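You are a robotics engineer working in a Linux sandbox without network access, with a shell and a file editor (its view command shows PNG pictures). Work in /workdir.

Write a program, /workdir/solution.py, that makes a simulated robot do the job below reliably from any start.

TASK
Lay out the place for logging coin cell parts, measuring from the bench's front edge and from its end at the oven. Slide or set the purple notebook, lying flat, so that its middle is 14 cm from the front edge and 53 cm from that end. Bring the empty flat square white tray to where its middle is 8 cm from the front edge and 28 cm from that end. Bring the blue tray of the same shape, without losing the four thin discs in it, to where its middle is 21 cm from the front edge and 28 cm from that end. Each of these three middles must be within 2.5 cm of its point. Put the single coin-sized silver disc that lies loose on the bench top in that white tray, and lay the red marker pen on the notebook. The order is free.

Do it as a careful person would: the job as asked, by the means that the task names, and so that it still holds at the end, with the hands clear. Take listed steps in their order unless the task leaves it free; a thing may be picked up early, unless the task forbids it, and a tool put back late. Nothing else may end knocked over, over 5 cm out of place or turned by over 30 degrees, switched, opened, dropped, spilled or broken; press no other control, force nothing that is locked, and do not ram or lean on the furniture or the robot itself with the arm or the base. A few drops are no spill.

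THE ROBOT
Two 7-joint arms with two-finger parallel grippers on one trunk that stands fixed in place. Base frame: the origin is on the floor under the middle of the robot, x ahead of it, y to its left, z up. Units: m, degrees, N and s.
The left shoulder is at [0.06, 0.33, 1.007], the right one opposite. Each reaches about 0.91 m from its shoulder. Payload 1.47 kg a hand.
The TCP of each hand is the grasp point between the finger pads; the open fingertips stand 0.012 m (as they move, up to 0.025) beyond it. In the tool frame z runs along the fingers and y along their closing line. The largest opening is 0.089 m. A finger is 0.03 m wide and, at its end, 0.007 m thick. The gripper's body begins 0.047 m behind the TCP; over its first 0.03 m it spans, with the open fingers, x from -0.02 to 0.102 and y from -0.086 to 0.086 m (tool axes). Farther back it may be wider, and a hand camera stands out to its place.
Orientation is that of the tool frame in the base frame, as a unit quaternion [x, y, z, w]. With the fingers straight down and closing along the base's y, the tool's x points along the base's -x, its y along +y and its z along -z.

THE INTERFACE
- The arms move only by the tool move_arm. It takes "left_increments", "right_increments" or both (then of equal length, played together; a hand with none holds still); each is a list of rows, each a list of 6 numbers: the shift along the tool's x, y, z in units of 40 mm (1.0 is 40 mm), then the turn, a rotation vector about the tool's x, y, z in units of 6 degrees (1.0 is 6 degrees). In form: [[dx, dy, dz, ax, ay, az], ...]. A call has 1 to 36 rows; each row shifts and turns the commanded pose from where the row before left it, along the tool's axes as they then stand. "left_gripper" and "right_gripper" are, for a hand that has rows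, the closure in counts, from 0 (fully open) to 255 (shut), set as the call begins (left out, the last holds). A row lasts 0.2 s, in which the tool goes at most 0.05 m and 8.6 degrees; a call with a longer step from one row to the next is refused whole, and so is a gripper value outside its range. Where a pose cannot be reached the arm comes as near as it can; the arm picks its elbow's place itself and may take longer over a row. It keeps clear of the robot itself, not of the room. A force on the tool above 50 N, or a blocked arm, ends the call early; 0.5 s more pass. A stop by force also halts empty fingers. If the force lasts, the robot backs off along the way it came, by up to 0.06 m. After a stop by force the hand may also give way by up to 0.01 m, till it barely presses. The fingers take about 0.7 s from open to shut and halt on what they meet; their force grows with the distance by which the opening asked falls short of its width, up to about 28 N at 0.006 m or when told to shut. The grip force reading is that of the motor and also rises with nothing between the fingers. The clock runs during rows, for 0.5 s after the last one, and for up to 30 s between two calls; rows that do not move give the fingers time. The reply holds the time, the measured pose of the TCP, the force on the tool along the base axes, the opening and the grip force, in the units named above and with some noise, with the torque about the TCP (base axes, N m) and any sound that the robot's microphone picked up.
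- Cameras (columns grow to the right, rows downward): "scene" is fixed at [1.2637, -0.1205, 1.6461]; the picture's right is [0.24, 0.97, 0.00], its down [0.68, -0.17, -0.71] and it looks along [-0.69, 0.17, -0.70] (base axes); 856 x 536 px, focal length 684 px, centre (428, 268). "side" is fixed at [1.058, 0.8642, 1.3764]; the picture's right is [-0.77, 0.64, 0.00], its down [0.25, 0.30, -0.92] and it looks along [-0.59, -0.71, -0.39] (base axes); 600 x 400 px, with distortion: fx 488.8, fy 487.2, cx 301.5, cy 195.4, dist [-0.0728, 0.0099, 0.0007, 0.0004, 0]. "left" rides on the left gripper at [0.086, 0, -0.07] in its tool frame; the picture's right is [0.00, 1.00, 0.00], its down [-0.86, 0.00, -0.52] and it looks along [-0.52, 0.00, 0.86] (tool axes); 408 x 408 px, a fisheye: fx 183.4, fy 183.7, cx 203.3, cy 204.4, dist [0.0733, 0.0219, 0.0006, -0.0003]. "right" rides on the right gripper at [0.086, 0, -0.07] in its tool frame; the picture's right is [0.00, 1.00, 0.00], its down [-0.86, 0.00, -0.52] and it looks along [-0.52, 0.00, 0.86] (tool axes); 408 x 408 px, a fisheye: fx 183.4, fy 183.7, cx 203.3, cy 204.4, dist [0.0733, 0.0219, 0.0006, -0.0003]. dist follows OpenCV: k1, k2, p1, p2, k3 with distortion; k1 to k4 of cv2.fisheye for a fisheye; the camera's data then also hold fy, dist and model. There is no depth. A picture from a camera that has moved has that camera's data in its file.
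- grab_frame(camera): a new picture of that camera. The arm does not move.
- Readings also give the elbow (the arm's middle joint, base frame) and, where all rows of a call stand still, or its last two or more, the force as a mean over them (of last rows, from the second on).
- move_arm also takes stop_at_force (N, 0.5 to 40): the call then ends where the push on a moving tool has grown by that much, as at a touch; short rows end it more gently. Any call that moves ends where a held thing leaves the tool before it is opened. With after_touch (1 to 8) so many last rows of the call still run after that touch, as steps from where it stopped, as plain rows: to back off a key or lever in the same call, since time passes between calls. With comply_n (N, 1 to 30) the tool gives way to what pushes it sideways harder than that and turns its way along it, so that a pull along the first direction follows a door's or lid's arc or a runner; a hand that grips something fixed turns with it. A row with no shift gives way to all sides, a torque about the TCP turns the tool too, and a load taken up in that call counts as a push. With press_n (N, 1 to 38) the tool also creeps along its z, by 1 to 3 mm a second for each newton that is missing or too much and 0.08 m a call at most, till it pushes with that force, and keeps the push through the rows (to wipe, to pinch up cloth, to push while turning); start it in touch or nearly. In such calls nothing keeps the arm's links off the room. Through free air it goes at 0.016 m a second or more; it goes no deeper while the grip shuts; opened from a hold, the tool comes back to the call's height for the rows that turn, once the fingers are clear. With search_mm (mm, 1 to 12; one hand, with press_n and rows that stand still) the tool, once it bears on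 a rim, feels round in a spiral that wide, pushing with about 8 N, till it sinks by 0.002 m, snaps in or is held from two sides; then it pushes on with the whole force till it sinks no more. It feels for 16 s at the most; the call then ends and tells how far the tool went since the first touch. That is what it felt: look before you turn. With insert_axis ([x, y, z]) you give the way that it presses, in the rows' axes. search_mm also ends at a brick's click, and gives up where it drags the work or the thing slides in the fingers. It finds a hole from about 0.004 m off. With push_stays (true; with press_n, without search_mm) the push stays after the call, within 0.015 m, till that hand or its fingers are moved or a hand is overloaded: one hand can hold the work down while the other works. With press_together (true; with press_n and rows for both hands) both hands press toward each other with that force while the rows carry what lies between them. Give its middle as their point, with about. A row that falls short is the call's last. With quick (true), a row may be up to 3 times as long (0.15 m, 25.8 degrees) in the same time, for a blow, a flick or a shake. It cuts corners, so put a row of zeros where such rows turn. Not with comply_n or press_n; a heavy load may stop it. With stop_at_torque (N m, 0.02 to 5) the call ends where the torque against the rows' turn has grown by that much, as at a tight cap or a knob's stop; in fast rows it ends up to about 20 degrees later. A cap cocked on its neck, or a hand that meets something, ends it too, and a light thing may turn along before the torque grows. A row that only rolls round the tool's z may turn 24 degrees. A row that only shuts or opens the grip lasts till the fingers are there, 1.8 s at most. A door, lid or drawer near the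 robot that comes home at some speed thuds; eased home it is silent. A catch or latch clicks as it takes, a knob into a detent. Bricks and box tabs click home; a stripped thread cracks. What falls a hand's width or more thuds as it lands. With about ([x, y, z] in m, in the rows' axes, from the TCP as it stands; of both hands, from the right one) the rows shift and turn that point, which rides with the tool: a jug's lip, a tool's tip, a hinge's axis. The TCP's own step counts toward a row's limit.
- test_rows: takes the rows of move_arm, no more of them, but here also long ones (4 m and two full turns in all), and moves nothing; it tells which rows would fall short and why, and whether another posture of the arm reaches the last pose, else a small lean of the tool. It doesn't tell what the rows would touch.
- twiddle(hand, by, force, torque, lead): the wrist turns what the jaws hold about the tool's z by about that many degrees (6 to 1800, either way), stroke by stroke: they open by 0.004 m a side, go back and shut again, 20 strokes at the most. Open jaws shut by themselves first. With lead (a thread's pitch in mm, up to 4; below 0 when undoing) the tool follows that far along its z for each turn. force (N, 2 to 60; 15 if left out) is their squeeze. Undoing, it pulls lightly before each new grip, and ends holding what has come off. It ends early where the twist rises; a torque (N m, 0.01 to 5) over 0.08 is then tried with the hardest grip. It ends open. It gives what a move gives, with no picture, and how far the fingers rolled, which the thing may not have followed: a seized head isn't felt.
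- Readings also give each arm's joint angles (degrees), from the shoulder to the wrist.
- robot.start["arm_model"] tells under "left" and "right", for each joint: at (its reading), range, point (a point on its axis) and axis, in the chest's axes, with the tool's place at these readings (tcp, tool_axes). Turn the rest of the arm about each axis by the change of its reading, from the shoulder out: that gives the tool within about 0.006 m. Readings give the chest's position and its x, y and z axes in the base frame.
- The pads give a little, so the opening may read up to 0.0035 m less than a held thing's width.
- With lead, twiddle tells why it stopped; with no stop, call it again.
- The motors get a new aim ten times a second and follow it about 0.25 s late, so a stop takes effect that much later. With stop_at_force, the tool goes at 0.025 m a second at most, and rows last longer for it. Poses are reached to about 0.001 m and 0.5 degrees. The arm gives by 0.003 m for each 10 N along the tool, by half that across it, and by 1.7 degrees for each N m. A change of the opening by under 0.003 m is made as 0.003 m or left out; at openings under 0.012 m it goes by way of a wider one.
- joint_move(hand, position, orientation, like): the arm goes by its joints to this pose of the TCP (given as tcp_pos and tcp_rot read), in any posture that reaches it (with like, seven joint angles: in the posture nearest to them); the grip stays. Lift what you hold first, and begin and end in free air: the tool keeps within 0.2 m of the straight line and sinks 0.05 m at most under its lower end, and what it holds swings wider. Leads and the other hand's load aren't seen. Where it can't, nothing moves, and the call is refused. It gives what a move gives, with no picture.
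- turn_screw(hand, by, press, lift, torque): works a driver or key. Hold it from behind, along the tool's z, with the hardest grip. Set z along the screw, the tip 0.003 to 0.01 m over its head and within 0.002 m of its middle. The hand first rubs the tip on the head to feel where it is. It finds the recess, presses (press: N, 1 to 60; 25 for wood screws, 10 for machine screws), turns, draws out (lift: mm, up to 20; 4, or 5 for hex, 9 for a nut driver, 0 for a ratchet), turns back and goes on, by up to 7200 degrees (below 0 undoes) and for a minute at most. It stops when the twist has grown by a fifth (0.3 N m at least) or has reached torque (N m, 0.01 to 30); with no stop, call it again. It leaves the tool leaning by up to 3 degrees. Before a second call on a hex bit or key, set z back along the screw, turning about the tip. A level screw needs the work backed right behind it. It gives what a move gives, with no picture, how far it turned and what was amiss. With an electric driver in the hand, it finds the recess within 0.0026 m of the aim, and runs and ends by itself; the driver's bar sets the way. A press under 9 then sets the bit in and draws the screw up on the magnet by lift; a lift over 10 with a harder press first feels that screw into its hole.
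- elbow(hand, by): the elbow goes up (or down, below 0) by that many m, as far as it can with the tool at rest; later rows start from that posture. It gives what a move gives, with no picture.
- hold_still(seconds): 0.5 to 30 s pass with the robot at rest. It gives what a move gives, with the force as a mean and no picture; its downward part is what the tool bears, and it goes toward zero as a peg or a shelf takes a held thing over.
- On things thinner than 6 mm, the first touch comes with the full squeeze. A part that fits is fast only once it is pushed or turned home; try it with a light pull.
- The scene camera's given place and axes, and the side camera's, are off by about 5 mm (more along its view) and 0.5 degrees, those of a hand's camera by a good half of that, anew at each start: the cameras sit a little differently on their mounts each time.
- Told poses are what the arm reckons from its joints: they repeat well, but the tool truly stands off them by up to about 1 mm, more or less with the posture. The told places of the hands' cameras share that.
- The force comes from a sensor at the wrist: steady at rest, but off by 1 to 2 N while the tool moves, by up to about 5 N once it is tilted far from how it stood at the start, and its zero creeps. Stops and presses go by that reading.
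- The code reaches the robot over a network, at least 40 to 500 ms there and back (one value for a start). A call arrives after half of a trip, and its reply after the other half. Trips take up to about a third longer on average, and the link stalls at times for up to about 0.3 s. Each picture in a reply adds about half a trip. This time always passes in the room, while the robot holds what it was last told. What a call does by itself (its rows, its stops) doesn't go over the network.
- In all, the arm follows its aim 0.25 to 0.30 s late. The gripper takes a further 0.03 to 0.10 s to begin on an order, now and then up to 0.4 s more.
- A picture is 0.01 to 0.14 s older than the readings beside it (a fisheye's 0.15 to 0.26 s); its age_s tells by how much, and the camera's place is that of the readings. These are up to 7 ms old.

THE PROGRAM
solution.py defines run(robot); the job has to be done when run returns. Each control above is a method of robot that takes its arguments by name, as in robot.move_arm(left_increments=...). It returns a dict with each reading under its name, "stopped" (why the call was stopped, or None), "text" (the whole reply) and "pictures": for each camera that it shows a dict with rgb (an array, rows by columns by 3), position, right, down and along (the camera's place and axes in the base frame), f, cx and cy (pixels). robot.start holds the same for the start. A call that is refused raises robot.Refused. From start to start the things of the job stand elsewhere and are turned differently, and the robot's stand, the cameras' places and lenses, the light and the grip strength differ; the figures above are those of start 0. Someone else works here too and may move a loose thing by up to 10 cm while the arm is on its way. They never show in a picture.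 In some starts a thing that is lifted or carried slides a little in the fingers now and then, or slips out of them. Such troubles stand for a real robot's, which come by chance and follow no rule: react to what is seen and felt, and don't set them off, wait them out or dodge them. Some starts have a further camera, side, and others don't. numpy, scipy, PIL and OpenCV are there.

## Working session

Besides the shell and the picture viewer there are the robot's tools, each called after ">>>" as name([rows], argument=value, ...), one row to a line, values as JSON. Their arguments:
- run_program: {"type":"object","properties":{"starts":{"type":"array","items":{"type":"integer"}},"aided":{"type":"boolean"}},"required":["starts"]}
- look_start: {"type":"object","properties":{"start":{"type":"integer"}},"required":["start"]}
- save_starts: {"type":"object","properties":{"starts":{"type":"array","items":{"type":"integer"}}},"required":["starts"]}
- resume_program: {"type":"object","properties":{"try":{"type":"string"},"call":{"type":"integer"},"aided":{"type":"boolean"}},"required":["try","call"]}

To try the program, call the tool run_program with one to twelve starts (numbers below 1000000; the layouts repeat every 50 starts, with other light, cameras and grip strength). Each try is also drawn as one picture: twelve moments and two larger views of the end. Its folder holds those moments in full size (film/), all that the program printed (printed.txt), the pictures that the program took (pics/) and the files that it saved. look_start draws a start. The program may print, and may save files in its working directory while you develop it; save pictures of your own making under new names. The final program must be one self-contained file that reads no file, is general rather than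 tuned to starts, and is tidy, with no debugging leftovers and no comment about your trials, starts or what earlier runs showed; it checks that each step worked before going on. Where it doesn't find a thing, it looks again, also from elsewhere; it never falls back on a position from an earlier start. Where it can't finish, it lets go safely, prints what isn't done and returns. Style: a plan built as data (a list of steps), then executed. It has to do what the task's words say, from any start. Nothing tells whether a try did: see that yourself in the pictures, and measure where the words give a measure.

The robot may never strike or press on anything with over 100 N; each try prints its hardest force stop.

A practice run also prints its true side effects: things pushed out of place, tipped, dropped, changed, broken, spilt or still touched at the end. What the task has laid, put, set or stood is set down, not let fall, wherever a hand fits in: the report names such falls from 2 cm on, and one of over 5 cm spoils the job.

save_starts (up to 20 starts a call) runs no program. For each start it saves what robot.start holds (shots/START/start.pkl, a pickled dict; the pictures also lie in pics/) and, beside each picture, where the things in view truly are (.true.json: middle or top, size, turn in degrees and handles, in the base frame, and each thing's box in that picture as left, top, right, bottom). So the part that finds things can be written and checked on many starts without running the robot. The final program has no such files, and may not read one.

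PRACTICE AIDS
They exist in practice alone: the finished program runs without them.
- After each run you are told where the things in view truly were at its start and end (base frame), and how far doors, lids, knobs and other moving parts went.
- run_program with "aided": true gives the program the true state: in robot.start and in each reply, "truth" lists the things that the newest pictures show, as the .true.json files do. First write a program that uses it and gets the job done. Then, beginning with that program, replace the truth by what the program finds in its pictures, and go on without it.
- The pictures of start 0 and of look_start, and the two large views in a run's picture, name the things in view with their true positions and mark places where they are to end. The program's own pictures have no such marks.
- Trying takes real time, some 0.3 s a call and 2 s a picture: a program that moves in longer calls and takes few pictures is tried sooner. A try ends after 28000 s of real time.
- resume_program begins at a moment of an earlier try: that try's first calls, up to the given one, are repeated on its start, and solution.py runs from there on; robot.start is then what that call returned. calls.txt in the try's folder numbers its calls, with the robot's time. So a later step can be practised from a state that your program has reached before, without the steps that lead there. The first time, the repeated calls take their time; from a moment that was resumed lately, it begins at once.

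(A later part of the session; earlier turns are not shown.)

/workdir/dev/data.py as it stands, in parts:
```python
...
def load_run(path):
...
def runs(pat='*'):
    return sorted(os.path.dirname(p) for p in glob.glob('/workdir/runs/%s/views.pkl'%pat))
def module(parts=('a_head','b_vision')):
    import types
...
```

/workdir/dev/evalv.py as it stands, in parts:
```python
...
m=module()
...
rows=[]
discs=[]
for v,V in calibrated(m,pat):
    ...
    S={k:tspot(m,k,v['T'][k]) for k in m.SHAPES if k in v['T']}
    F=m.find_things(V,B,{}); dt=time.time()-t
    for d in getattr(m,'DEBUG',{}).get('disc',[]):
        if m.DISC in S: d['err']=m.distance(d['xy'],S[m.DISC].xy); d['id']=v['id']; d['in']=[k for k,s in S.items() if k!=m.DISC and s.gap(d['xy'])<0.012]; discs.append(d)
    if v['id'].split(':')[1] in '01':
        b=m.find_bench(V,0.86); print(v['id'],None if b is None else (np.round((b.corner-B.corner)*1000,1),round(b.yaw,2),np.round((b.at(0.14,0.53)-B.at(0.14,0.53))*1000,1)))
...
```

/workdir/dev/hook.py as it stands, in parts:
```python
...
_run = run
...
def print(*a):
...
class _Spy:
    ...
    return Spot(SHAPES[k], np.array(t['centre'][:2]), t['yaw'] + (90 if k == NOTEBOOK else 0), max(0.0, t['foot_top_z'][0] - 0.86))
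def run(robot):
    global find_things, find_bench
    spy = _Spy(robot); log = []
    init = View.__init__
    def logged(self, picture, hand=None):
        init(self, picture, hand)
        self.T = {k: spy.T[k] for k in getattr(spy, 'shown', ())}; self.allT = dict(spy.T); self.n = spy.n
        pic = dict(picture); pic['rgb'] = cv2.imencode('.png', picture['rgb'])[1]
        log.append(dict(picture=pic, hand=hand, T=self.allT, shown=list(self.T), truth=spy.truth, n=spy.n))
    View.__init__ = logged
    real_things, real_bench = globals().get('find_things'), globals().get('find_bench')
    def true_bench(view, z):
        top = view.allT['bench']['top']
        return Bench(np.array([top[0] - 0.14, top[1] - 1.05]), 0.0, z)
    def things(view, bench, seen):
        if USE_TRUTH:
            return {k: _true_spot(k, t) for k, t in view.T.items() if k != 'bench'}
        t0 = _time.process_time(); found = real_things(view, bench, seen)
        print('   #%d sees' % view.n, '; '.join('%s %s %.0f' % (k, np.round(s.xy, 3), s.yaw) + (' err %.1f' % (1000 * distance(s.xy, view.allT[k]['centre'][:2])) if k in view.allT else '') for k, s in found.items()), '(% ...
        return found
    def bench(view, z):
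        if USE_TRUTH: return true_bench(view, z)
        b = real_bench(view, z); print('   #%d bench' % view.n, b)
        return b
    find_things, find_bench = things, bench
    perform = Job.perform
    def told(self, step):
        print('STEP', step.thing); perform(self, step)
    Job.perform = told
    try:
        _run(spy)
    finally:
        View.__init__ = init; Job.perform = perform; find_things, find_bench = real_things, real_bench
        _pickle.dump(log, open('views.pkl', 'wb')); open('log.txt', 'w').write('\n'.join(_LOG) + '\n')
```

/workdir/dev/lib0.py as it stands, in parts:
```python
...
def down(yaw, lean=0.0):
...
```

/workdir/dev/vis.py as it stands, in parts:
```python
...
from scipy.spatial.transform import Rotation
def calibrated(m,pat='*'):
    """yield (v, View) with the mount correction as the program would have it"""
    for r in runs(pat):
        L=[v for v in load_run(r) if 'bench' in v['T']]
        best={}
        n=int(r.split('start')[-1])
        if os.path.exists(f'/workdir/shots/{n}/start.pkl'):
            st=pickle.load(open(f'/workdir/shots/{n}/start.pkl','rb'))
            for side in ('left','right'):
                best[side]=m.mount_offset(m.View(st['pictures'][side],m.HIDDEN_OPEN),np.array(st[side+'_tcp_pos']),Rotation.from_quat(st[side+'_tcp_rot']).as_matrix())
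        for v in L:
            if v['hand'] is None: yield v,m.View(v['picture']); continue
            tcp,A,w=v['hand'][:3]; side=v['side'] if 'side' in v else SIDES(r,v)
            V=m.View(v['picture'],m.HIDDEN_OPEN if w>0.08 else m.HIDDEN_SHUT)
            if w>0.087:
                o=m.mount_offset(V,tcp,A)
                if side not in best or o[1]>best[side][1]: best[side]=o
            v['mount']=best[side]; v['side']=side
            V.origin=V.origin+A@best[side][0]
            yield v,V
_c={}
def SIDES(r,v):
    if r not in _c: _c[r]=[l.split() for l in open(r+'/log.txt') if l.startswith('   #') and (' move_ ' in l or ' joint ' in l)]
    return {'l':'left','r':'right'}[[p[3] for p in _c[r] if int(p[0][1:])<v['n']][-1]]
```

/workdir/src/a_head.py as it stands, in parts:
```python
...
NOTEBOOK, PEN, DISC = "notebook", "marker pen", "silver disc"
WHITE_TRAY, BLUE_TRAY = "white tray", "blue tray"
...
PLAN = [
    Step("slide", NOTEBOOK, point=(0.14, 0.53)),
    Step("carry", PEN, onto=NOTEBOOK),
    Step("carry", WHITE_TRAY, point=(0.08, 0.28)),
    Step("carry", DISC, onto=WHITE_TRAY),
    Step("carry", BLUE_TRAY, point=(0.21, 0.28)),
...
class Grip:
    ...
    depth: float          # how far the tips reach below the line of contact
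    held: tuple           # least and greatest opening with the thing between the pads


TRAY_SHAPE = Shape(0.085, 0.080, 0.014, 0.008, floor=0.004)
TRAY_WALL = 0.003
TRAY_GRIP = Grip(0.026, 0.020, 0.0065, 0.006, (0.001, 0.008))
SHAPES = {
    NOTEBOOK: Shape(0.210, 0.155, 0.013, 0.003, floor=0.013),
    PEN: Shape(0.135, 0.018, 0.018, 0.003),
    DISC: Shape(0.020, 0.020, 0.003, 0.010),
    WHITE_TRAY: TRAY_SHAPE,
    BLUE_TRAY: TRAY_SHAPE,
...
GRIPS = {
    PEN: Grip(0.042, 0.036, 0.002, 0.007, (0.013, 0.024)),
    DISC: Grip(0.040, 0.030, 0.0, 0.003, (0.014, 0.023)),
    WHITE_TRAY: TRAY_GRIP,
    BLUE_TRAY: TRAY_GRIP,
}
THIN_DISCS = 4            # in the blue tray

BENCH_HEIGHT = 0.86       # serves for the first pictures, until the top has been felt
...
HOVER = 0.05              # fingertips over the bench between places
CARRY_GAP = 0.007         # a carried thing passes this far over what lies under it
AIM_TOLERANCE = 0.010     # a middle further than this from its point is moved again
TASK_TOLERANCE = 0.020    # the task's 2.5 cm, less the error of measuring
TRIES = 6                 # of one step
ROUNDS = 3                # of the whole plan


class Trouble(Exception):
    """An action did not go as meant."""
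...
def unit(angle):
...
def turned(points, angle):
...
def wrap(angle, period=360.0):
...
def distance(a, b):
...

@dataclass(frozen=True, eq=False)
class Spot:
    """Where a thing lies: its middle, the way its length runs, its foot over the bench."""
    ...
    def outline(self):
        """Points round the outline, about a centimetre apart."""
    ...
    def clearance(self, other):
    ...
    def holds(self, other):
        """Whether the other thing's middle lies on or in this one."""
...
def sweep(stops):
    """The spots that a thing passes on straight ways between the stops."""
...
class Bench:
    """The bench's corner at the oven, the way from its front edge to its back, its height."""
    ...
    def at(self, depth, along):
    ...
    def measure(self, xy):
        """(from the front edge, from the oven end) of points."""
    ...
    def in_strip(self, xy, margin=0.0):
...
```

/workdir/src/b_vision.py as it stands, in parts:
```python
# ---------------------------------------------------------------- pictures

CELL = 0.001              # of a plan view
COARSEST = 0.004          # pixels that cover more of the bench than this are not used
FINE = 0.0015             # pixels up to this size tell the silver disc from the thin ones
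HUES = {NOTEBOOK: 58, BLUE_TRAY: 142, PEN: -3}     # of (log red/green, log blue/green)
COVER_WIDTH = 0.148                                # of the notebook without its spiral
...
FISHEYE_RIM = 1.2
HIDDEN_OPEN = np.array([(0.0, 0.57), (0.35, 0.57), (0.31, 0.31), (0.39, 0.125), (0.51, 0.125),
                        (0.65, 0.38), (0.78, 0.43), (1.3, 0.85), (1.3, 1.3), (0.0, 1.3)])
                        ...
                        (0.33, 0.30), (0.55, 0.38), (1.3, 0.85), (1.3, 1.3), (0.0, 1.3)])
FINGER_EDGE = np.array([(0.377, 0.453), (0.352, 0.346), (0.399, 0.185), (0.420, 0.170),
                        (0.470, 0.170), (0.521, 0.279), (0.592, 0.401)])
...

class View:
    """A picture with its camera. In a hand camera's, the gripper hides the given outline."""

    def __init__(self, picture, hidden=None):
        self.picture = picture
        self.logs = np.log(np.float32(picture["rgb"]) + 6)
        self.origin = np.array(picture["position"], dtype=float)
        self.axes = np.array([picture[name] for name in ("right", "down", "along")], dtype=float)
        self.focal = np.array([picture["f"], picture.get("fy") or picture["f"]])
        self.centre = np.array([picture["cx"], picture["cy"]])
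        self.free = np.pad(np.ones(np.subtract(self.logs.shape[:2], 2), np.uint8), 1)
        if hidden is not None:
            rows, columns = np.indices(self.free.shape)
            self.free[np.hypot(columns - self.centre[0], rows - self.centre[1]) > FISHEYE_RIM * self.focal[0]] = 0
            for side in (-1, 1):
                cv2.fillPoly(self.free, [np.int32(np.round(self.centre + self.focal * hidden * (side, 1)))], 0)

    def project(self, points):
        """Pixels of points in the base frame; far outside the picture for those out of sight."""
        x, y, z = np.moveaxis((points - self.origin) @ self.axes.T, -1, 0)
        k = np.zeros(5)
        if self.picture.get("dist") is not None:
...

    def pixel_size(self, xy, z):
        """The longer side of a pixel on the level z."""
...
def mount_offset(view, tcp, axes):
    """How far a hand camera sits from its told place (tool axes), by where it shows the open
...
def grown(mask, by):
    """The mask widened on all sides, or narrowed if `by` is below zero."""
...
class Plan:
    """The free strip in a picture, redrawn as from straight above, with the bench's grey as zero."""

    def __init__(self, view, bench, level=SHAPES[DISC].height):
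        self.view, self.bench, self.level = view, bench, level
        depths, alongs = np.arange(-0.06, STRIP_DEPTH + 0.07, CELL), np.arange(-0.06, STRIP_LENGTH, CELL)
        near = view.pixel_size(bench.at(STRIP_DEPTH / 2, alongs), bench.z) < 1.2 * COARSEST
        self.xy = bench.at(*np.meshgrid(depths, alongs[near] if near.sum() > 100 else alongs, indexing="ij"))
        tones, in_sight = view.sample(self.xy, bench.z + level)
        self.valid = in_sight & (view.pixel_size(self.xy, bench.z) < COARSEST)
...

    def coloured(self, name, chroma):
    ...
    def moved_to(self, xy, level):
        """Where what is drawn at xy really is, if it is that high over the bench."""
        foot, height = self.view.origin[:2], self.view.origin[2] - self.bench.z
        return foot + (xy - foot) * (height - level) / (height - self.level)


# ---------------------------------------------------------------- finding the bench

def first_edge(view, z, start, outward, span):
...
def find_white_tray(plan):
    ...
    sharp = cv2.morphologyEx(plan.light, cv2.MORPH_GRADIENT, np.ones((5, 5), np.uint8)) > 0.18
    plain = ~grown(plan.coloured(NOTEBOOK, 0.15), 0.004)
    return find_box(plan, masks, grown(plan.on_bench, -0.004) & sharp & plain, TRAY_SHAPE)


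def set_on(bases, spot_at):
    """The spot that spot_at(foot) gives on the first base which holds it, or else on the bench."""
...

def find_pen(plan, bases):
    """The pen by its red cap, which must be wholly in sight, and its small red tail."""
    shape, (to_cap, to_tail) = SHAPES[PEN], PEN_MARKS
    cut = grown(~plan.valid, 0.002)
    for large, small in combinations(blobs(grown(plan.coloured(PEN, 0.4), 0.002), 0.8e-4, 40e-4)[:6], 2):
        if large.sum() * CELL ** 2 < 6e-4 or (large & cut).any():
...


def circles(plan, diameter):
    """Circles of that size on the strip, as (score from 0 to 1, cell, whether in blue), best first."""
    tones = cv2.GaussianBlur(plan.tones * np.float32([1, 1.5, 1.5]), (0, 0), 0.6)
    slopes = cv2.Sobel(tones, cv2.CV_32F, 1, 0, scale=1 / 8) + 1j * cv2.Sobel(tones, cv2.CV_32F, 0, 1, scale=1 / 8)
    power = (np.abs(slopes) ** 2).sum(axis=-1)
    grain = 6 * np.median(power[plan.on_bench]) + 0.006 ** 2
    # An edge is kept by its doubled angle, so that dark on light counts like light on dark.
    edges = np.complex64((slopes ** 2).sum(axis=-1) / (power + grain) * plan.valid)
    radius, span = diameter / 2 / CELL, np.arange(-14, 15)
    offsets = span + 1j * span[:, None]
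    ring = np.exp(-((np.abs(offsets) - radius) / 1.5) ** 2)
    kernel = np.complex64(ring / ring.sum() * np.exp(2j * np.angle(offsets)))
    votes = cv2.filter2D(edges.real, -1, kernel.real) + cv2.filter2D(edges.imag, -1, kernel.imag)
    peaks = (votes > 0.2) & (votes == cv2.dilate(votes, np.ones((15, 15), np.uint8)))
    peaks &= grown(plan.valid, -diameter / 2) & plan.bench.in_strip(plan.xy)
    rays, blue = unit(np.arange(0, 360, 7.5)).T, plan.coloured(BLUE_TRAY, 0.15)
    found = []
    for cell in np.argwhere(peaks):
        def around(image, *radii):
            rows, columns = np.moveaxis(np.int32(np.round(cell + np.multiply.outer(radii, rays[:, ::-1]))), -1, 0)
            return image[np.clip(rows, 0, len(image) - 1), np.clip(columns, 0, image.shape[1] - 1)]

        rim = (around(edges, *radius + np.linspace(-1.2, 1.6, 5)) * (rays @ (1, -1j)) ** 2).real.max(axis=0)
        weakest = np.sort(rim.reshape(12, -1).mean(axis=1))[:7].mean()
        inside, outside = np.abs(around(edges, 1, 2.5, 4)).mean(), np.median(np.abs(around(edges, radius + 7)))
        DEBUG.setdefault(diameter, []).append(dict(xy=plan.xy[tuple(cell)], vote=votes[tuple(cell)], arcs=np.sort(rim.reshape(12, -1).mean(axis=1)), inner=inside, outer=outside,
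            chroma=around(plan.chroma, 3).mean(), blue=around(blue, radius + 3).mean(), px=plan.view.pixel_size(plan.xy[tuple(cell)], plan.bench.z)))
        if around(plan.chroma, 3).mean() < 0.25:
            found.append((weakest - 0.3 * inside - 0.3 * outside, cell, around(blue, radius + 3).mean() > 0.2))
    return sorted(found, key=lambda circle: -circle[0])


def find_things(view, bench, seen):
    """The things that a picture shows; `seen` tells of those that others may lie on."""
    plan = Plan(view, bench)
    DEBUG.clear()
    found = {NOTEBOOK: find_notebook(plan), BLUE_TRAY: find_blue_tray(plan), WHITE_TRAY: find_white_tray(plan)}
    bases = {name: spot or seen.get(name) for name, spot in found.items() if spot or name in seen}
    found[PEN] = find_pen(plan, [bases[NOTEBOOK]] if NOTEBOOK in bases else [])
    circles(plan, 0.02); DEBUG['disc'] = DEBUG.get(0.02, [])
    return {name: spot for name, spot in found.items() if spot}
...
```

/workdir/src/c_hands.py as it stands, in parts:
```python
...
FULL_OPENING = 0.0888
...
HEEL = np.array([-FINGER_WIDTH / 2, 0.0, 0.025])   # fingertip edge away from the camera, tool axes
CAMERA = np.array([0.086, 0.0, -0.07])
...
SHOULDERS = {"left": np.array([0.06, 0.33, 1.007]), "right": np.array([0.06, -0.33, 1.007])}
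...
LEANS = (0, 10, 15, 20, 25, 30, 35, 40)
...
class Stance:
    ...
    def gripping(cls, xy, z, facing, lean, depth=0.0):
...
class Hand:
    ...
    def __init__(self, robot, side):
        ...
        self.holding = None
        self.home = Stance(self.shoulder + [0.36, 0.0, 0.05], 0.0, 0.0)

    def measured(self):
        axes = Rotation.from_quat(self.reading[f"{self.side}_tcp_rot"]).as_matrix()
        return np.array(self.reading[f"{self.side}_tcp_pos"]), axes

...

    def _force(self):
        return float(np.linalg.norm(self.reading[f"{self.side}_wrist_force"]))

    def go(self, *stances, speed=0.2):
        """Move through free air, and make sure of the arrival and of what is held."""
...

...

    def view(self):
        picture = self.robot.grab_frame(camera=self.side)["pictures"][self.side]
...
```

View /workdir/dev/m1.png

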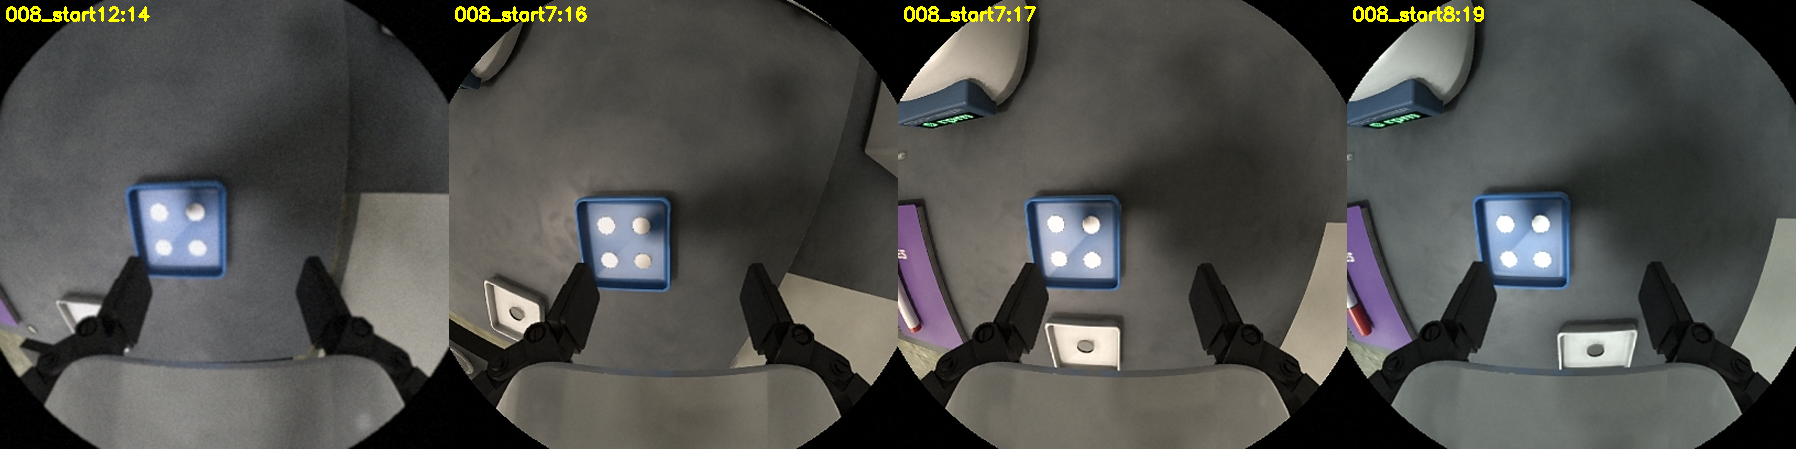

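```bash
cd /workdir && python3 - <<'EOF'
p='src/b_vision.py'; s=open(p).read()
# masks by a model of the fingers
a=s.index("HIDDEN_OPEN = "); b=s.index("FINGER_EDGE = ")
s=s[:a]+"GRIPPER_BODY = 0.57                                # hides all that is lower in the picture\n"+s[b:]
a=s.index("class View:"); b=s.index("    def project(")
s=s[:a]+'''class View:
    """A picture with its camera, and which of its pixels are free of the robot's own hand."""

    def __init__(self, picture, on_hand=False):
        self.picture, self.on_hand = picture, on_hand
        self.logs = np.log(np.float32(picture["rgb"]) + 6)
        self.origin = np.array(picture["position"], dtype=float)
        self.axes = np.array([picture[name] for name in ("right", "down", "along")], dtype=float)
        self.focal = np.array([picture["f"], picture.get("fy") or picture["f"]])
        self.centre = np.array([picture["cx"], picture["cy"]])
        self.free = np.pad(np.ones(np.subtract(self.logs.shape[:2], 2), np.uint8), 1)
        if on_hand:
            rows, columns = np.indices(self.free.shape)
            x, y = (columns - self.centre[0]) / self.focal[0], (rows - self.centre[1]) / self.focal[1]
            self.free[(np.hypot(x, y) > FISHEYE_RIM) | (y > GRIPPER_BODY)] = 0

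    def hide(self, corners):
        """Mark what a convex body with these corners covers."""
        cv2.fillConvexPoly(self.free, cv2.convexHull(np.int32(np.round(self.project(corners)))), 0)

'''+s[b:]
s=s.replace('''FINE = 0.0015             # pixels up to this size tell the silver disc from the thin ones
''','''FINE = 0.002              # pixels of a hand camera up to this size are good to measure and grip by
THIN_DISC = 0.016         # diameter
''')
s=s.replace('''    plain = ~grown(plan.coloured(NOTEBOOK, 0.15), 0.004)
''','''    plain = ~grown(plan.coloured(NOTEBOOK, 0.15) | plan.coloured(BLUE_TRAY, 0.15), 0.004)
''')
s=s.replace('''    def __init__(self, view, bench, level=SHAPES[DISC].height):
        self.view, self.bench, self.level = view, bench, level
''','''    def __init__(self, view, bench):
        self.view, self.bench, self.level = view, bench, SHAPES[DISC].height
''').replace("bench.z + level)","bench.z + self.level)")
s=s.replace('''        return foot + (xy - foot) * (height - level) / (height - self.level)
''','''        return foot + (xy - foot) * (height - level) / (height - self.level)

    def is_close(self, spot):
        return self.view.on_hand and self.view.pixel_size(spot.xy, self.bench.z) < FINE
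''')
i=s.index('def circles(')
s=s[:i]+'''def circles(plan, diameter):
    """Uncoloured circles of that size on the strip, as (score from 0 to 1, xy), the best first."""
    tones = cv2.GaussianBlur(plan.tones * np.float32([1, 1.5, 1.5]), (0, 0), 0.6)
    slopes = cv2.Sobel(tones, cv2.CV_32F, 1, 0, scale=1 / 8) + 1j * cv2.Sobel(tones, cv2.CV_32F, 0, 1, scale=1 / 8)
    power = (np.abs(slopes) ** 2).sum(axis=-1)
    grain = 6 * np.median(power[plan.on_bench]) + 0.006 ** 2
    # An edge is kept by its doubled angle, so that dark on light counts like light on dark.
    edges = np.complex64((slopes ** 2).sum(axis=-1) / (power + grain) * plan.valid)
    radius, span = diameter / 2 / CELL, np.arange(-14, 15)
    offsets = span + 1j * span[:, None]
    ring = np.exp(-((np.abs(offsets) - radius) / 1.5) ** 2)
    kernel = np.complex64(ring / ring.sum() * np.exp(2j * np.angle(offsets)))
    votes = cv2.filter2D(edges.real, -1, kernel.real) + cv2.filter2D(edges.imag, -1, kernel.imag)
    peaks = (votes > 0.2) & (votes == cv2.dilate(votes, np.ones((15, 15), np.uint8)))
    peaks &= grown(plan.valid, -diameter / 2) & plan.bench.in_strip(plan.xy)
    rays = unit(np.arange(0, 360, 7.5)).T

    def around(image, cell, radii):
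        places = np.int32(np.round(cell + np.multiply.outer(radii, rays[:, ::-1])))
        return image[tuple(np.moveaxis(np.clip(places, 0, np.subtract(image.shape, 1)), -1, 0))]

    found = []
    for cell in np.argwhere(peaks):
        rim = (around(edges, cell, radius + np.linspace(-1.2, 1.6, 5)) * (rays @ (1, -1j)) ** 2).real.max(axis=0)
        weaker_arcs = np.sort(rim.reshape(12, -1).mean(axis=1))[:7].mean()
        clutter = np.abs(around(edges, cell, [1, 2.5, 4])).mean() + np.median(np.abs(around(edges, cell, radius + 7)))
        if around(plan.chroma, cell, 3).mean() < 0.25:
            found.append((weaker_arcs - 0.3 * clutter, plan.xy[tuple(cell)]))
    return sorted(found, key=lambda circle: -circle[0])


def find_disc(plan, known):
    """The best circle of the disc's size away from the blue tray; a faint one only where it was last."""
    shape = SHAPES[DISC]
    bases = [known[name] for name in (WHITE_TRAY, NOTEBOOK) if name in known]
    blue = plan.xy[plan.coloured(BLUE_TRAY, 0.15)]
    for score, xy in circles(plan, shape.length):
        spot = set_on(bases, lambda foot: Spot(shape, plan.moved_to(xy, foot + shape.height), 0.0, foot))
        in_blue = np.sum(np.linalg.norm(blue - xy, axis=-1) < 0.016) > 80
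        if in_blue or any(known[name].gap(spot.xy) < 0 for name in (BLUE_TRAY, PEN) if name in known):
            continue
        if score > (0.25 if DISC in known and distance(known[DISC].xy, spot.xy) < 0.012 else 0.42):
            return spot
    return None


def count_thin_discs(plan, tray):
    """How many thin discs lie in the tray, or None if its floor is not well in sight."""
    floor = tray.gap(plan.xy) < -2 * TRAY_WALL
    if not plan.is_close(tray) or not plan.valid[floor].all():
        return None
    return sum(score > 0.3 and tray.gap(xy) < -2 * TRAY_WALL for score, xy in circles(plan, THIN_DISC))


def find_things(plan, seen):
    """The things that a picture shows, by name; `seen` holds where they were last."""
    if not plan.on_bench.any():
        return {}
    finders = {NOTEBOOK: find_notebook, BLUE_TRAY: find_blue_tray, WHITE_TRAY: find_white_tray}
    found = {name: spot for name, find in finders.items() if (spot := find(plan))}
    for name, find in ((PEN, find_pen), (DISC, find_disc)):
        if spot := find(plan, {**seen, **found}):
            found[name] = spot
    return found

'''
s=s.replace("def find_pen(plan, bases):","def find_pen(plan, known):").replace('''    cut = grown(~plan.valid, 0.002)
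''','''    bases = [known[NOTEBOOK]] if NOTEBOOK in known else []
    cut = grown(~plan.valid, 0.002)
''')
open(p,'w').write(s+"\n")

p='src/c_hands.py'; s=open(p).read()
a=s.index("    def _force(self):"); b=s.index("    def go(self")
s=s[:a]+s[b:]
a=s.index("    def view(self):")
s=s[:a]+'''    def view(self, picture=None):
        """A picture of this hand's camera, whose mount is gauged by the clearest sight of the fingers."""
        view = View(picture or self.robot.grab_frame(camera=self.side)["pictures"][self.side], on_hand=True)
        tcp, axes = self.measured()
        if self.opening > FULL_OPENING - 0.001:
            offset, clarity = mount_offset(view, tcp, axes)
            if clarity > self.mount_clarity:
                self.mount, self.mount_clarity = offset, clarity
        view.origin += axes @ self.mount
        for part, side in product(finger_parts(self.opening), (-1, 1)):
            view.hide(tcp + (part * (1, side, 1)) @ axes.T)
        return view

    def stance_to_see(self, xy, z):
        """A stance with the camera at height z, as nearly over xy as the arm can bring it."""
        facing = self.bearing_of(xy)
        for beyond, lean in product(sorted(np.arange(-0.5, 0.2, 0.02), key=lambda b: abs(b - 0.025)), (15, 25, 35)):
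            stance = Stance(np.append(xy + beyond * unit(facing), z), facing, lean)
            stance = replace(stance, heel=stance.heel + stance.axes @ (HEEL - CAMERA))
            if self.reaches(stance):
                return stance
        raise Trouble(f"the {self.side} hand cannot get a view of that place")


'''
s=s.replace('''        self.home = Stance(self.shoulder + [0.36, 0.0, 0.05], 0.0, 0.0)
''','''        self.home = Stance(self.shoulder + [0.36, 0.0, 0.05], 0.0, 0.0)
        self.mount, self.mount_clarity = np.zeros(3), 0.55
        if side in robot.start["pictures"]:
            self.view(robot.start["pictures"][side])
''')
s=s.replace('''@dataclass(frozen=True, eq=False)
class Stance:''','''def finger_parts(opening):
    """Corners of the blade and of the linkage of one finger, in the tool's axes, with some margin."""
    y, z = opening / 2, np.interp(opening, [0.04, 0.068, FULL_OPENING], [0.025, 0.019, 0.012])
    blade = [(y - 0.002, z + 0.002), (y + 0.010, z + 0.002), (y - 0.002, z - 0.045), (y + 0.018, z - 0.045)]
    linkage = [(y - 0.002, z - 0.040), (y + 0.028, z - 0.036), (0.035, -0.06), (0.09, -0.06)]
    return [np.array([(x, *corner) for corner in part for x in (-half, half)])
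            for part, half in ((blade, 0.017), (linkage, 0.021))]


@dataclass(frozen=True, eq=False)
class Stance:''')
open(p,'w').write(s)

p='src/a_head.py'; s=open(p).read()
s=s.replace('''    held: tuple           # least and greatest opening with the thing between the pads
''','''    held: tuple           # least and greatest opening with the thing between the pads
    max_lean: float = 40  # of the fingers from the vertical


@dataclass(frozen=True)
class Press:
    opening: float        # of the fingers whose tips draw the thing along
    force: float          # in newtons
    off_middle: tuple     # how far from the thing's middle they may press
''')
s=s.replace("DISC: Grip(0.040, 0.030, 0.0, 0.003, (0.014, 0.023)),","DISC: Grip(0.040, 0.030, 0.0, 0.003, (0.014, 0.023), max_lean=0),")
s=s.replace('''THIN_DISCS = 4 ''','''PRESSES = {
    NOTEBOOK: Press(0.040, 10.0, (0.0, 0.02, 0.04)),
    DISC: Press(0.0, 4.0, (0.0,)),
}
THIN_DISCS = 4 ''')
s=s.replace('''TRIES = 6                 # of one step
ROUNDS = 3                # of the whole plan
''','''TRIES = 10                # of one step
REVIEWS = 4               # of the whole place
''')
open(p,'w').write(s)
EOF
cat > src/d_job.py <<'EOF'
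# ---------------------------------------------------------------- choosing grips and ways

@dataclass(frozen=True, eq=False)
class Transfer:
    """One way for a hand to bring a thing from one spot to another."""
    hand: Hand
    start: Spot
    end: Spot
    pick: Stance

    def stance_at(self, spot):
        """The hand's stance when the thing is at that spot."""
        turn = spot.yaw - self.start.yaw
        xy = spot.xy + turned(self.pick.heel[:2] - self.start.xy, turn)
        return Stance(np.append(xy, self.pick.heel[2] + spot.foot - self.start.foot),
                      self.pick.facing + turn, self.pick.lean)

    def gets_to(self, bench, spots):
        """Whether the arm reaches the thing at all these spots, clear of the equipment."""
        return all(self.hand.reaches(stance.at_height(stance.heel[2] + HOVER)) and not stance.intrusion(bench)
                   for stance in map(self.stance_at, spots))

    @property
    def strain(self):
        """A cost of leaning, turning and stretching."""
        twist = abs(self.pick.facing - self.hand.bearing_of(self.start.xy))
        stretch = sum(distance(spot.xy, self.hand.shoulder[:2]) for spot in (self.start, self.end))
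        return 0.02 * self.pick.lean + 0.003 * abs(self.end.yaw - self.start.yaw) + 0.004 * twist + stretch


def cheapest(choices):
    return min(choices, key=lambda choice: choice[0])[1] if choices else None


def crowding(points, others):
    """A cost that rises steeply as the points come near other things."""
    gap = min((other.gap(points).min() for other in others), default=1.0)
    return float(max(0.0, 1 - gap / 0.012)) ** 2 * 6


def holds_on(name, spot):
    """Pairs of a point to close on and a facing of the hand that suit the thing."""
    if name == DISC:
        return [(spot.xy, facing) for facing in range(0, 360, 15)]
    if name == PEN:
        return [(spot.xy, spot.yaw + flip) for flip in (0, 180)]
    walls = (np.array([spot.shape.length, spot.shape.width] * 2) - TRAY_WALL) / 2
    return [(spot.xy + half * unit(spot.yaw + 90 * i), spot.yaw + 90 * i + flip)
            for i, half in enumerate(walls) for flip in (90, -90)]


def turns_of(name, spot, yaw):
    """Turns that the thing may make on its way, each with a cost; square to yaw is best."""
    if name == DISC:
        return [(turn, 0.0) for turn in (0, -25, 25, -50, 50)]
    period = 180 if name == PEN else 90
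    square = (yaw - spot.yaw) % period
    return [(square, 0.0), (square - period, 0.0)] + [(turn, 1.0) for turn in (0, -30, 30)]


def choose_transfer(hands, bench, name, start, goal, others):
    """The hand, hold, lean and turn that bring the thing to its goal with most room to spare, or None."""
    grip = GRIPS[name]
    beside_start = [other for other in others if not other.holds(start)]
    beside_goal = [other for other in others if not other.holds(goal) and not start.holds(other)]
    choices = []
    for hand, (xy, facing), (turn, cost) in product(hands, holds_on(name, start), turns_of(name, start, goal.yaw)):
        z, end = bench.z + start.foot + grip.tips, replace(goal, yaw=start.yaw + turn)
        for lean in (lean for lean in LEANS if lean <= grip.max_lean):
            transfer = Transfer(hand, start, end, Stance.gripping(xy, z, hand.facing_near(xy, facing), lean, grip.depth))
            if transfer.gets_to(bench, (start, end)):
                fingers = transfer.pick.fingers(grip.approach)
                cost += crowding(fingers, beside_start) + np.mean(bench.measure(fingers).min(axis=-1) < 0)
                cost += crowding(np.vstack([transfer.stance_at(end).fingers(grip.release), end.outline()]), beside_goal)
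                choices.append((cost + transfer.strain, transfer))
                break
    return cheapest(choices)


def choose_way(bench, transfer, grip, others):
    """The stops of a low way that passes over as few other things as it can."""
    start, end = transfer.start, transfer.end
    others = [other for other in others if not start.holds(other)]
    middle = replace(end, xy=(start.xy + end.xy) / 2, yaw=(start.yaw + end.yaw) / 2)
    detours = [replace(middle, xy=middle.xy + size * unit(angle))
               for size, angle in product((0.04, 0.08, 0.12), range(0, 360, 45))]
    ways = [[start, end]] + [[start, via, end] for via in detours
                             if bench.in_strip(via.outline(), 0.01).all() and transfer.gets_to(bench, [via])]
    choices = []
    for stops in ways:
        points = np.vstack([part for spot in sweep(stops)
                            for part in (spot.outline(), transfer.stance_at(spot).fingers(grip.held[1]))])
        under = [other for other in others if other.gap(points).min() < 0.008]
        foot = max([start.foot, end.foot] + [other.top for other in under]) + CARRY_GAP
        length = sum(distance(a.xy, b.xy) for a, b in zip(stops, stops[1:]))
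        choices.append((len(under) + length, [replace(stop, foot=foot) for stop in stops]))
    return cheapest(choices)


def choose_press(hands, bench, name, stops, others):
    """The hand and stance that draw the thing through the stops, pressing near its middle, or None."""
    press, start = PRESSES[name], stops[0]
    choices = []
    for hand, shift in product(hands, press.off_middle):
        outward = hand.bearing_of(start.xy)
        upright = [(bench.yaw - 90, 0, 0.0), (bench.yaw + 90, 0, 0.0), (bench.yaw, 0, 0.6)]
        for facing, lean, cost in upright + [(outward + turn, lean, 1.0) for turn in (0, -25, 25) for lean in LEANS[1:]]:
            pick = Stance.gripping(start.xy - shift * unit(outward), bench.z + start.top, facing, lean)
            transfer = Transfer(hand, start, stops[-1], pick)
            if transfer.gets_to(bench, stops):
                fingers = np.vstack([transfer.stance_at(spot).fingers(press.opening) for spot in sweep(stops)])
                choices.append((cost + 20 * shift + transfer.strain + crowding(fingers, others), transfer))
    return cheapest(choices)


def free_spots(bench, wanted, others, room):
    """The spots that keep that much room from the others, the nearest to the wanted one first."""
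    spots = [replace(wanted, xy=bench.at(depth, along), foot=0.0)
             for depth, along in product(np.arange(0.05, 0.25, 0.015), np.arange(0.05, 0.9, 0.015))]
    for spot in sorted(spots, key=lambda spot: distance(spot.xy, wanted.xy)):
        if bench.in_strip(spot.outline(), 0.025).all() and all(spot.clearance(other) > room for other in others):
            yield spot
    raise Trouble("there is no free place on the bench")


# ---------------------------------------------------------------- the job

class Job:
    """What is known of the bench and the things, and the actions that PLAN is made of."""

    def __init__(self, robot):
        self.robot = robot
        self.troubles = (Trouble, robot.Refused)
        self.left, self.right = Hand(robot, "left"), Hand(robot, "right")
        self.hands = (self.left, self.right)
        self.bench = None
        self.z = BENCH_HEIGHT
        self.seen = {}
        self.thin_discs = None

    # Moving between places

    def travel(self, hand, stance):
        """Bring an open hand to a stance at hover height or above, with the other hand out of its way."""
        for other in self.hands:
            if other is not hand:
                self.send_home(other)
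        hand.rise(self.z + HOVER)
        hand.go(stance.at_height(max(stance.heel[2], self.z + HOVER)))
        hand.open_to(FULL_OPENING)

    def send_home(self, hand):
        if distance(hand.stance.heel, hand.home.heel) > 0.02:
            hand.rise(self.z + HOVER)
            hand.go(hand.home)

    def let_go(self, hand):
        """Set down whatever the hand may hold, lift the hand clear and open it."""
        grip, hand.holding = hand.holding, None
        if grip and hand.opening >= grip.held[0]:
            hand.lower(self.z + grip.tips - 0.004)
            hand.open_to(min(FULL_OPENING, max(grip.release, hand.opening + 0.008)))
        hand.rise(self.z + HOVER)
        hand.open_to(FULL_OPENING)

    # Looking

    def look(self, view, but=None):
        """Note the things that a picture shows; return those that it shows from close by."""
        plan = Plan(view, self.bench)
        found = {name: spot for name, spot in find_things(plan, self.seen).items() if name != but}
        close = {name: spot for name, spot in found.items() if plan.is_close(spot)}
        for name, spot in found.items():
            if name in close or name not in self.seen or distance(spot.xy, self.seen[name].xy) > 0.02:
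                self.seen[name] = spot
        if BLUE_TRAY in close and (count := count_thin_discs(plan, close[BLUE_TRAY])) is not None:
            self.thin_discs = count
        return close

    def view_of(self, xy, height, hand=None):
        hand = hand or min(self.hands, key=lambda hand: distance(xy, hand.shoulder[:2]))
        self.travel(hand, hand.stance_to_see(xy, self.z + height))
        return hand.view()

    def inspect(self, name, hand=None):
        """Look from above, then aslant, where the thing was last seen; tell whether it is there."""
        height = 0.25 if name == NOTEBOOK else 0.19
        return any(name in self.look(self.view_of(self.seen[name].xy + offset, height, hand))
                   for offset in ((0.0, 0.0), (-0.03, 0.07), (0.02, -0.07)))

    def search_views(self, near):
        """Pictures of the whole strip, first from high up and then from lower down."""
        high = [(0.17, along, 0.27) for along in (0.2, 0.45, 0.7, 0.95)]
        low = [(depth, along, 0.18) for along in np.arange(0.12, 1.0, 0.16) for depth in (0.08, 0.22)]
        for places in (high, low):
            for depth, along, height in sorted(places, key=lambda place: distance(self.bench.at(*place[:2]), near)):
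                yield self.view_of(self.bench.at(depth, along), height)
            for camera in self.robot.start["pictures"]:
                if camera not in SHOULDERS:
                    yield View(self.robot.grab_frame(camera=camera)["pictures"][camera])

    def locate(self, name, hand=None):
        """Where the thing is now, by a close look; it is searched for if it is not where it was."""
        if name in self.seen and self.inspect(name, hand):
            return self.seen[name]
        near = self.seen.pop(name).xy if name in self.seen else self.bench.at(0.17, 0.4)
        for view in self.search_views(near):
            self.look(view)
            if name in self.seen and self.inspect(name):
                return self.seen[name]
            self.seen.pop(name, None)
        raise Trouble(f"the {name} is not to be seen")

    def survey(self, alongs):
        """Look over the strip from above; return the names of the things seen from close by."""
        return {name for along in alongs for name in self.look(self.view_of(self.bench.at(0.15, along), 0.24))}

    def locate_all_but(self, names):
        for name in SHAPES:
            if name not in names:
                try:
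                    self.locate(name)
                except Trouble as trouble:
                    print(trouble)

    # Getting ready

    def prepare(self):
        self.unfold_arms()
        for _ in range(2):
            self.measure_bench()
            self.survey((0.4, 0.78))
            self.locate_all_but(set(self.seen))
            if abs(self.feel_bench()) < 0.004:
                break

    def unfold_arms(self):
        waiting = list(self.hands)
        for hand in self.hands * 2:
            if hand in waiting:
                try:
                    hand.unfold()
                    waiting.remove(hand)
                except self.robot.Refused:
                    hand.go(replace(hand.stance, heel=hand.home.heel))
        if waiting:
            raise Trouble("an arm cannot get into its working posture")

    def measure_bench(self):
        """Find the bench's corner in pictures from two places that agree about it."""
        hand, views, sightings = self.right, [], []
        for offset in ((0.49, 0.11), (0.48, 0.03), (0.56, 0.07), (0.43, 0.07), (0.50, -0.06),
                       (0.52, 0.20), (0.62, 0.02), (0.42, -0.06), (0.62, 0.16)):
            views.append(self.view_of(hand.shoulder[:2] + offset, 0.27, hand))
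            bench = find_bench(views[-1], self.z)
            if bench is None:
                continue
            for other in sightings:
                if distance(other.corner, bench.corner) < 0.008 and abs(other.yaw - bench.yaw) < 1.0:
                    self.bench = Bench((other.corner + bench.corner) / 2, (other.yaw + bench.yaw) / 2, self.z)
                    for view in views:
                        self.look(view)
                    return
            sightings.append(bench)
        raise Trouble("the bench's corner is not to be seen")

    def feel_bench(self):
        """Touch a free place to learn the bench's height; return by how much it was off."""
        hand = self.right
        wanted = Spot(SHAPES[DISC], self.bench.at(0.08, 0.28))
        for _ in range(3):
            free = next(free_spots(self.bench, wanted, self.seen.values(), 0.045))
            self.travel(hand, Stance.gripping(free.xy, self.z + HOVER, hand.bearing_of(free.xy), 0))
            self.look(hand.view())
            if all(free.clearance(other) > 0.03 for other in self.seen.values()):
                break
        hand.open_to(0.02)
        touched = hand.lower(self.z - 0.03)
        error = hand.stance.heel[2] - self.z
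        if touched:
            self.z += error
            self.bench = replace(self.bench, z=self.z)
        self.let_go(hand)
        return error if touched else 0.0

    # Working through the plan

    def others(self, name):
        return [spot for other, spot in self.seen.items() if other != name]

    def goal(self, step):
        shape = SHAPES[step.thing]
        if step.point:
            return Spot(shape, self.bench.at(*step.point), self.bench.yaw)
        base = self.seen[step.onto]
        return Spot(shape, base.xy, base.yaw, base.foot + base.shape.floor)

    def is_done(self, step, tolerance):
        spot = self.seen.get(step.thing)
        if spot is None:
            return False
        if step.point:
            return distance(spot.xy, self.bench.at(*step.point)) <= tolerance
        base = self.seen.get(step.onto)
        return base is not None and base.gap(spot.outline()).max() < 0

    def execute(self, plan):
        """Always do the first step that the pictures do not show done; then look at all afresh."""
        tries = dict.fromkeys(plan, TRIES)

        def next_step():
            return next((step for step in plan if tries[step] and not self.is_done(step, AIM_TOLERANCE)), None)

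        for _ in range(REVIEWS):
            while step := next_step():
                tries[step] -= 1
                try:
                    self.attempt(step)
                except self.troubles as trouble:
                    print(f"{step.thing}: {trouble}")
                    if any(name not in self.seen for name in (step.thing, step.onto) if name):
                        tries[step] //= 4
            self.locate_all_but(self.survey((0.53, 0.28)))
            if next_step() is None:
                return

    def attempt(self, step):
        """Do a step once. If that goes wrong, let go and see where the thing has got to."""
        for name in (step.thing, step.onto):
            if name and name not in self.seen:
                self.locate(name)
        try:
            {"slide": self.slide, "carry": self.carry}[step.action](step)
        except self.troubles as trouble:
            print(f"{step.thing}: {trouble}")
            for hand in self.hands:
                self.let_go(hand)
            if step.thing in self.seen:
                self.locate(step.thing)

    def clear(self, name, area):
        """Put aside the things that lie in the area which a thing needs; tell whether any did."""
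        blocking = [other for other, spot in self.seen.items()
                    if other not in (name, NOTEBOOK) and (name == NOTEBOOK or not self.seen[name].holds(spot))
                    and min(spot.clearance(part) for part in area) < 0.008]
        for other in blocking:
            aside = replace(self.seen[other], yaw=self.bench.yaw)
            self.move_by_hand(other, lambda: next(free_spots(self.bench, aside, self.others(other) + area, 0.03)))
        return bool(blocking)

    # Sliding

    def slide(self, step):
        """Draw the thing forward, away from what lies at the back, and then along to its point."""
        start, goal = self.locate(step.thing), self.goal(step)
        depth, along = self.bench.measure(start.xy)
        stops = [start, replace(start, xy=self.bench.at(min(depth, step.point[0]), along)),
                 replace(goal, yaw=start.yaw + wrap(goal.yaw - start.yaw, 90))]
        if not self.is_done(step, AIM_TOLERANCE) and not self.clear(step.thing, sweep(stops)):
            self.draw(step.thing, stops)

    def draw(self, name, stops):
        """Press on the thing with the fingertips and draw it through the stops."""
        press, start = PRESSES[name], stops[0]
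        transfer = choose_press(self.hands, self.bench, name, stops, self.others(name))
        if transfer is None:
            raise Trouble(f"the {name} is out of reach")
        hand, top = transfer.hand, self.z + start.top
        self.travel(hand, transfer.pick.at_height(self.z + HOVER))
        now = self.look(hand.view()).get(name, start)
        if distance(now.xy, start.xy) > 0.012:
            raise Trouble(f"the {name} has moved")
        hand.open_to(press.opening)
        hand.go(transfer.stance_at(replace(start, xy=now.xy)).at_height(top + 0.015), speed=0.08)
        if not hand.lower(top - 0.010):
            raise Trouble(f"the fingers did not meet the {name}")
        if hand.stance.heel[2] > top + 0.004:
            raise Trouble(f"something lies on the {name}")
        hand.drag([transfer.stance_at(stop) for stop in stops[1:]], press.force)
        self.seen[name] = stops[-1]
        self.let_go(hand)
        self.locate(name, hand)

    def draw_nearer(self, name, goal):
        """Draw a thing to the nearest free spot from which a hand can take it to its goal."""
        start, others = self.locate(name), self.others(name)
        for spot in free_spots(self.bench, start, others, 0.03):
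            beyond = replace(spot, xy=spot.xy + 0.012 * unit(self.bench.yaw))
            if (distance(spot.xy, start.xy) > 0.015
                    and choose_transfer(self.hands, self.bench, name, beyond, goal, others)
                    and all(passed.clearance(other) > min(0.008, start.clearance(other) - 0.001)
                            for passed in sweep([start, spot]) for other in others)):
                return self.draw(name, [start, spot])

    # Carrying

    def carry(self, step):
        if step.point:
            self.clear(step.thing, [self.goal(step)])
        self.move_by_hand(step.thing, lambda: self.goal(step))

    def move_by_hand(self, name, goal):
        """Pick a thing up, carry it low and set it down; goal() tells where, by the newest pictures."""
        grip = GRIPS[name]
        transfer = self.hover_over(name, goal)
        hand = transfer.hand
        stops = choose_way(self.bench, transfer, grip, self.others(name))
        self.take(name, transfer)
        hand.go(transfer.stance_at(stops[0]), speed=0.04)
        hand.go(*map(transfer.stance_at, stops[1:]), speed=0.08)
        self.look(hand.view(), but=name)
        if distance(goal().xy, transfer.end.xy) > 0.02:
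            hand.go(*map(transfer.stance_at, stops[-2::-1]), speed=0.08)
            raise Trouble(f"the place for the {name} has moved")
        level = transfer.stance_at(transfer.end).heel[2]
        hand.lower(level - 0.006, force=2.5)
        if hand.stance.heel[2] > level + 0.006:
            raise Trouble(f"something is in the place for the {name}")
        hand.open_to(grip.release)
        hand.rise(self.z + transfer.end.foot + HOVER)
        hand.open_to(FULL_OPENING)
        self.seen[name] = transfer.end
        if name not in self.look(hand.view()):
            self.locate(name, hand)

    def hover_over(self, name, goal):
        """Hold the open hand over the thing until a picture from there shows it where it was thought."""
        transfer = None
        for _ in range(6):
            start = self.seen[name]
            last, transfer = transfer, choose_transfer(self.hands, self.bench, name, start, goal(), self.others(name))
            if transfer is None and name in PRESSES:
                self.draw_nearer(name, goal())
                continue
            if transfer is None:
                raise Trouble(f"no hand can take the {name} from where it lies to its place")
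            hand = transfer.hand
            if last and last.hand is hand and distance(last.start.xy, start.xy) < 0.012:
                return transfer
            self.travel(hand, transfer.pick.at_height(self.z + start.foot + HOVER))
            if name not in self.look(hand.view()):
                self.locate(name, hand)
        raise Trouble(f"the {name} does not stay where it is")

    def take(self, name, transfer):
        """Lower the fingers round the thing, see that it is still there, and close them."""
        grip, hand, level = GRIPS[name], transfer.hand, transfer.pick.heel[2]
        hand.open_to(grip.approach)
        hand.go(transfer.pick.at_height(self.z + transfer.start.foot + HOVER))
        hand.lower(level - 0.006 if grip.tips == 0 else level)
        if hand.stance.heel[2] > level + 0.0025:
            raise Trouble("the fingers met something on their way down")
        now = self.look(hand.view()).get(name, transfer.start)
        if distance(now.xy, transfer.start.xy) > 0.010:
            raise Trouble(f"the {name} has moved")
        hand.close_on(grip)

    # Ending

    def finish(self):
        for hand in self.hands:
            try:
                self.let_go(hand)
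                self.send_home(hand)
            except self.troubles as trouble:
                print(trouble)

    def report(self, plan):
        faults = [f"the {step.thing} is not in its place" for step in plan if not self.is_done(step, TASK_TOLERANCE)]
        if self.thin_discs not in (None, THIN_DISCS):
            faults.append(f"{self.thin_discs} of {THIN_DISCS} thin discs are seen in the {BLUE_TRAY}")
        print("Not done: " + "; ".join(faults) if faults else "Done: everything is in its place.")


def run(robot):
    job = Job(robot)
    try:
        job.prepare()
        job.execute(PLAN)
    except job.troubles as trouble:
        print(trouble)
    finally:
        job.finish()
    job.report(PLAN)
EOF
python3 - <<'EOF'
p='/workdir/dev/hook.py'; s=open(p).read()
s=s[:s.index('def run(robot):')]+'''def run(robot):
    global find_things, find_bench, count_thin_discs
    spy = _Spy(robot); log = []
    init, hview, attempt = View.__init__, Hand.view, Job.attempt
    real = find_things, find_bench, count_thin_discs
    def logged(self, picture, on_hand=False):
        init(self, picture, on_hand)
        self.allT = dict(spy.T); self.n = spy.n
        pic = dict(picture); pic['rgb'] = cv2.imencode('.png', picture['rgb'])[1]
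        log.append(dict(picture=pic, hand=None, T=self.allT, shown=list(spy.shown), truth=spy.truth, n=spy.n))
    def hand_view(self, picture=None):
        v = hview(self, picture)
        log[-1].update(hand=(*self.measured(), self.opening), side=self.side, mount=self.mount, holding=self.holding is not None)
        return v
    def things(plan, seen):
        view = plan.view
        t0 = _time.process_time(); found = real[0](plan, seen)
        log[-1].setdefault('seen', {k: (s.xy, s.yaw, s.foot) for k, s in seen.items()})
        print('   #%d v%d sees' % (view.n, len(log) - 1), '; '.join('%s%s %s %.0f' % (k, '' if plan.is_close(s) else '~', np.round(s.xy, 3), s.yaw) + (' err %.1f' % (1000 * distance(s.xy, view.allT[k]['centre'][:2])) if k in view.allT else '') for k, s in found.items()), '(%.1fs)' % (_time.process_time() - t0))
        return found
    def bench(view, z):
        b = real[1](view, z); print('   #%d bench' % view.n, b)
        return b
    def count(plan, tray):
        n = real[2](plan, tray); print('      thin', n); return n
    def told(self, step):
        print('STEP', step.thing); attempt(self, step)
    View.__init__, Hand.view, Job.attempt = logged, hand_view, told
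    find_things, find_bench, count_thin_discs = things, bench, count
    try:
        _run(spy)
    finally:
        View.__init__, Hand.view, Job.attempt = init, hview, attempt
        find_things, find_bench, count_thin_discs = real
        _pickle.dump(log, open('views.pkl', 'wb')); open('log.txt', 'w').write('\\n'.join(_LOG) + '\\n')
'''
open(p,'w').write(s)
p='/workdir/dev/vis.py'; s=open(p).read()
a=s.index('def calibrated'); b=s.index('_c={}')
s=s[:a]+'''def calibrated(m,pat='*'):
    """yield (v, View) with the mount correction as the program would have it"""
    for r in runs(pat):
        L=[v for v in load_run(r) if 'bench' in v['T']]
        best={}
        n=int(r.split('start')[-1])
        if os.path.exists(f'/workdir/shots/{n}/start.pkl'):
            st=pickle.load(open(f'/workdir/shots/{n}/start.pkl','rb'))
            for side in ('left','right'):
                best[side]=m.mount_offset(m.View(st['pictures'][side],True),np.array(st[side+'_tcp_pos']),Rotation.from_quat(st[side+'_tcp_rot']).as_matrix())
        for v in L:
            if v['hand'] is None: yield v,m.View(v['picture']); continue
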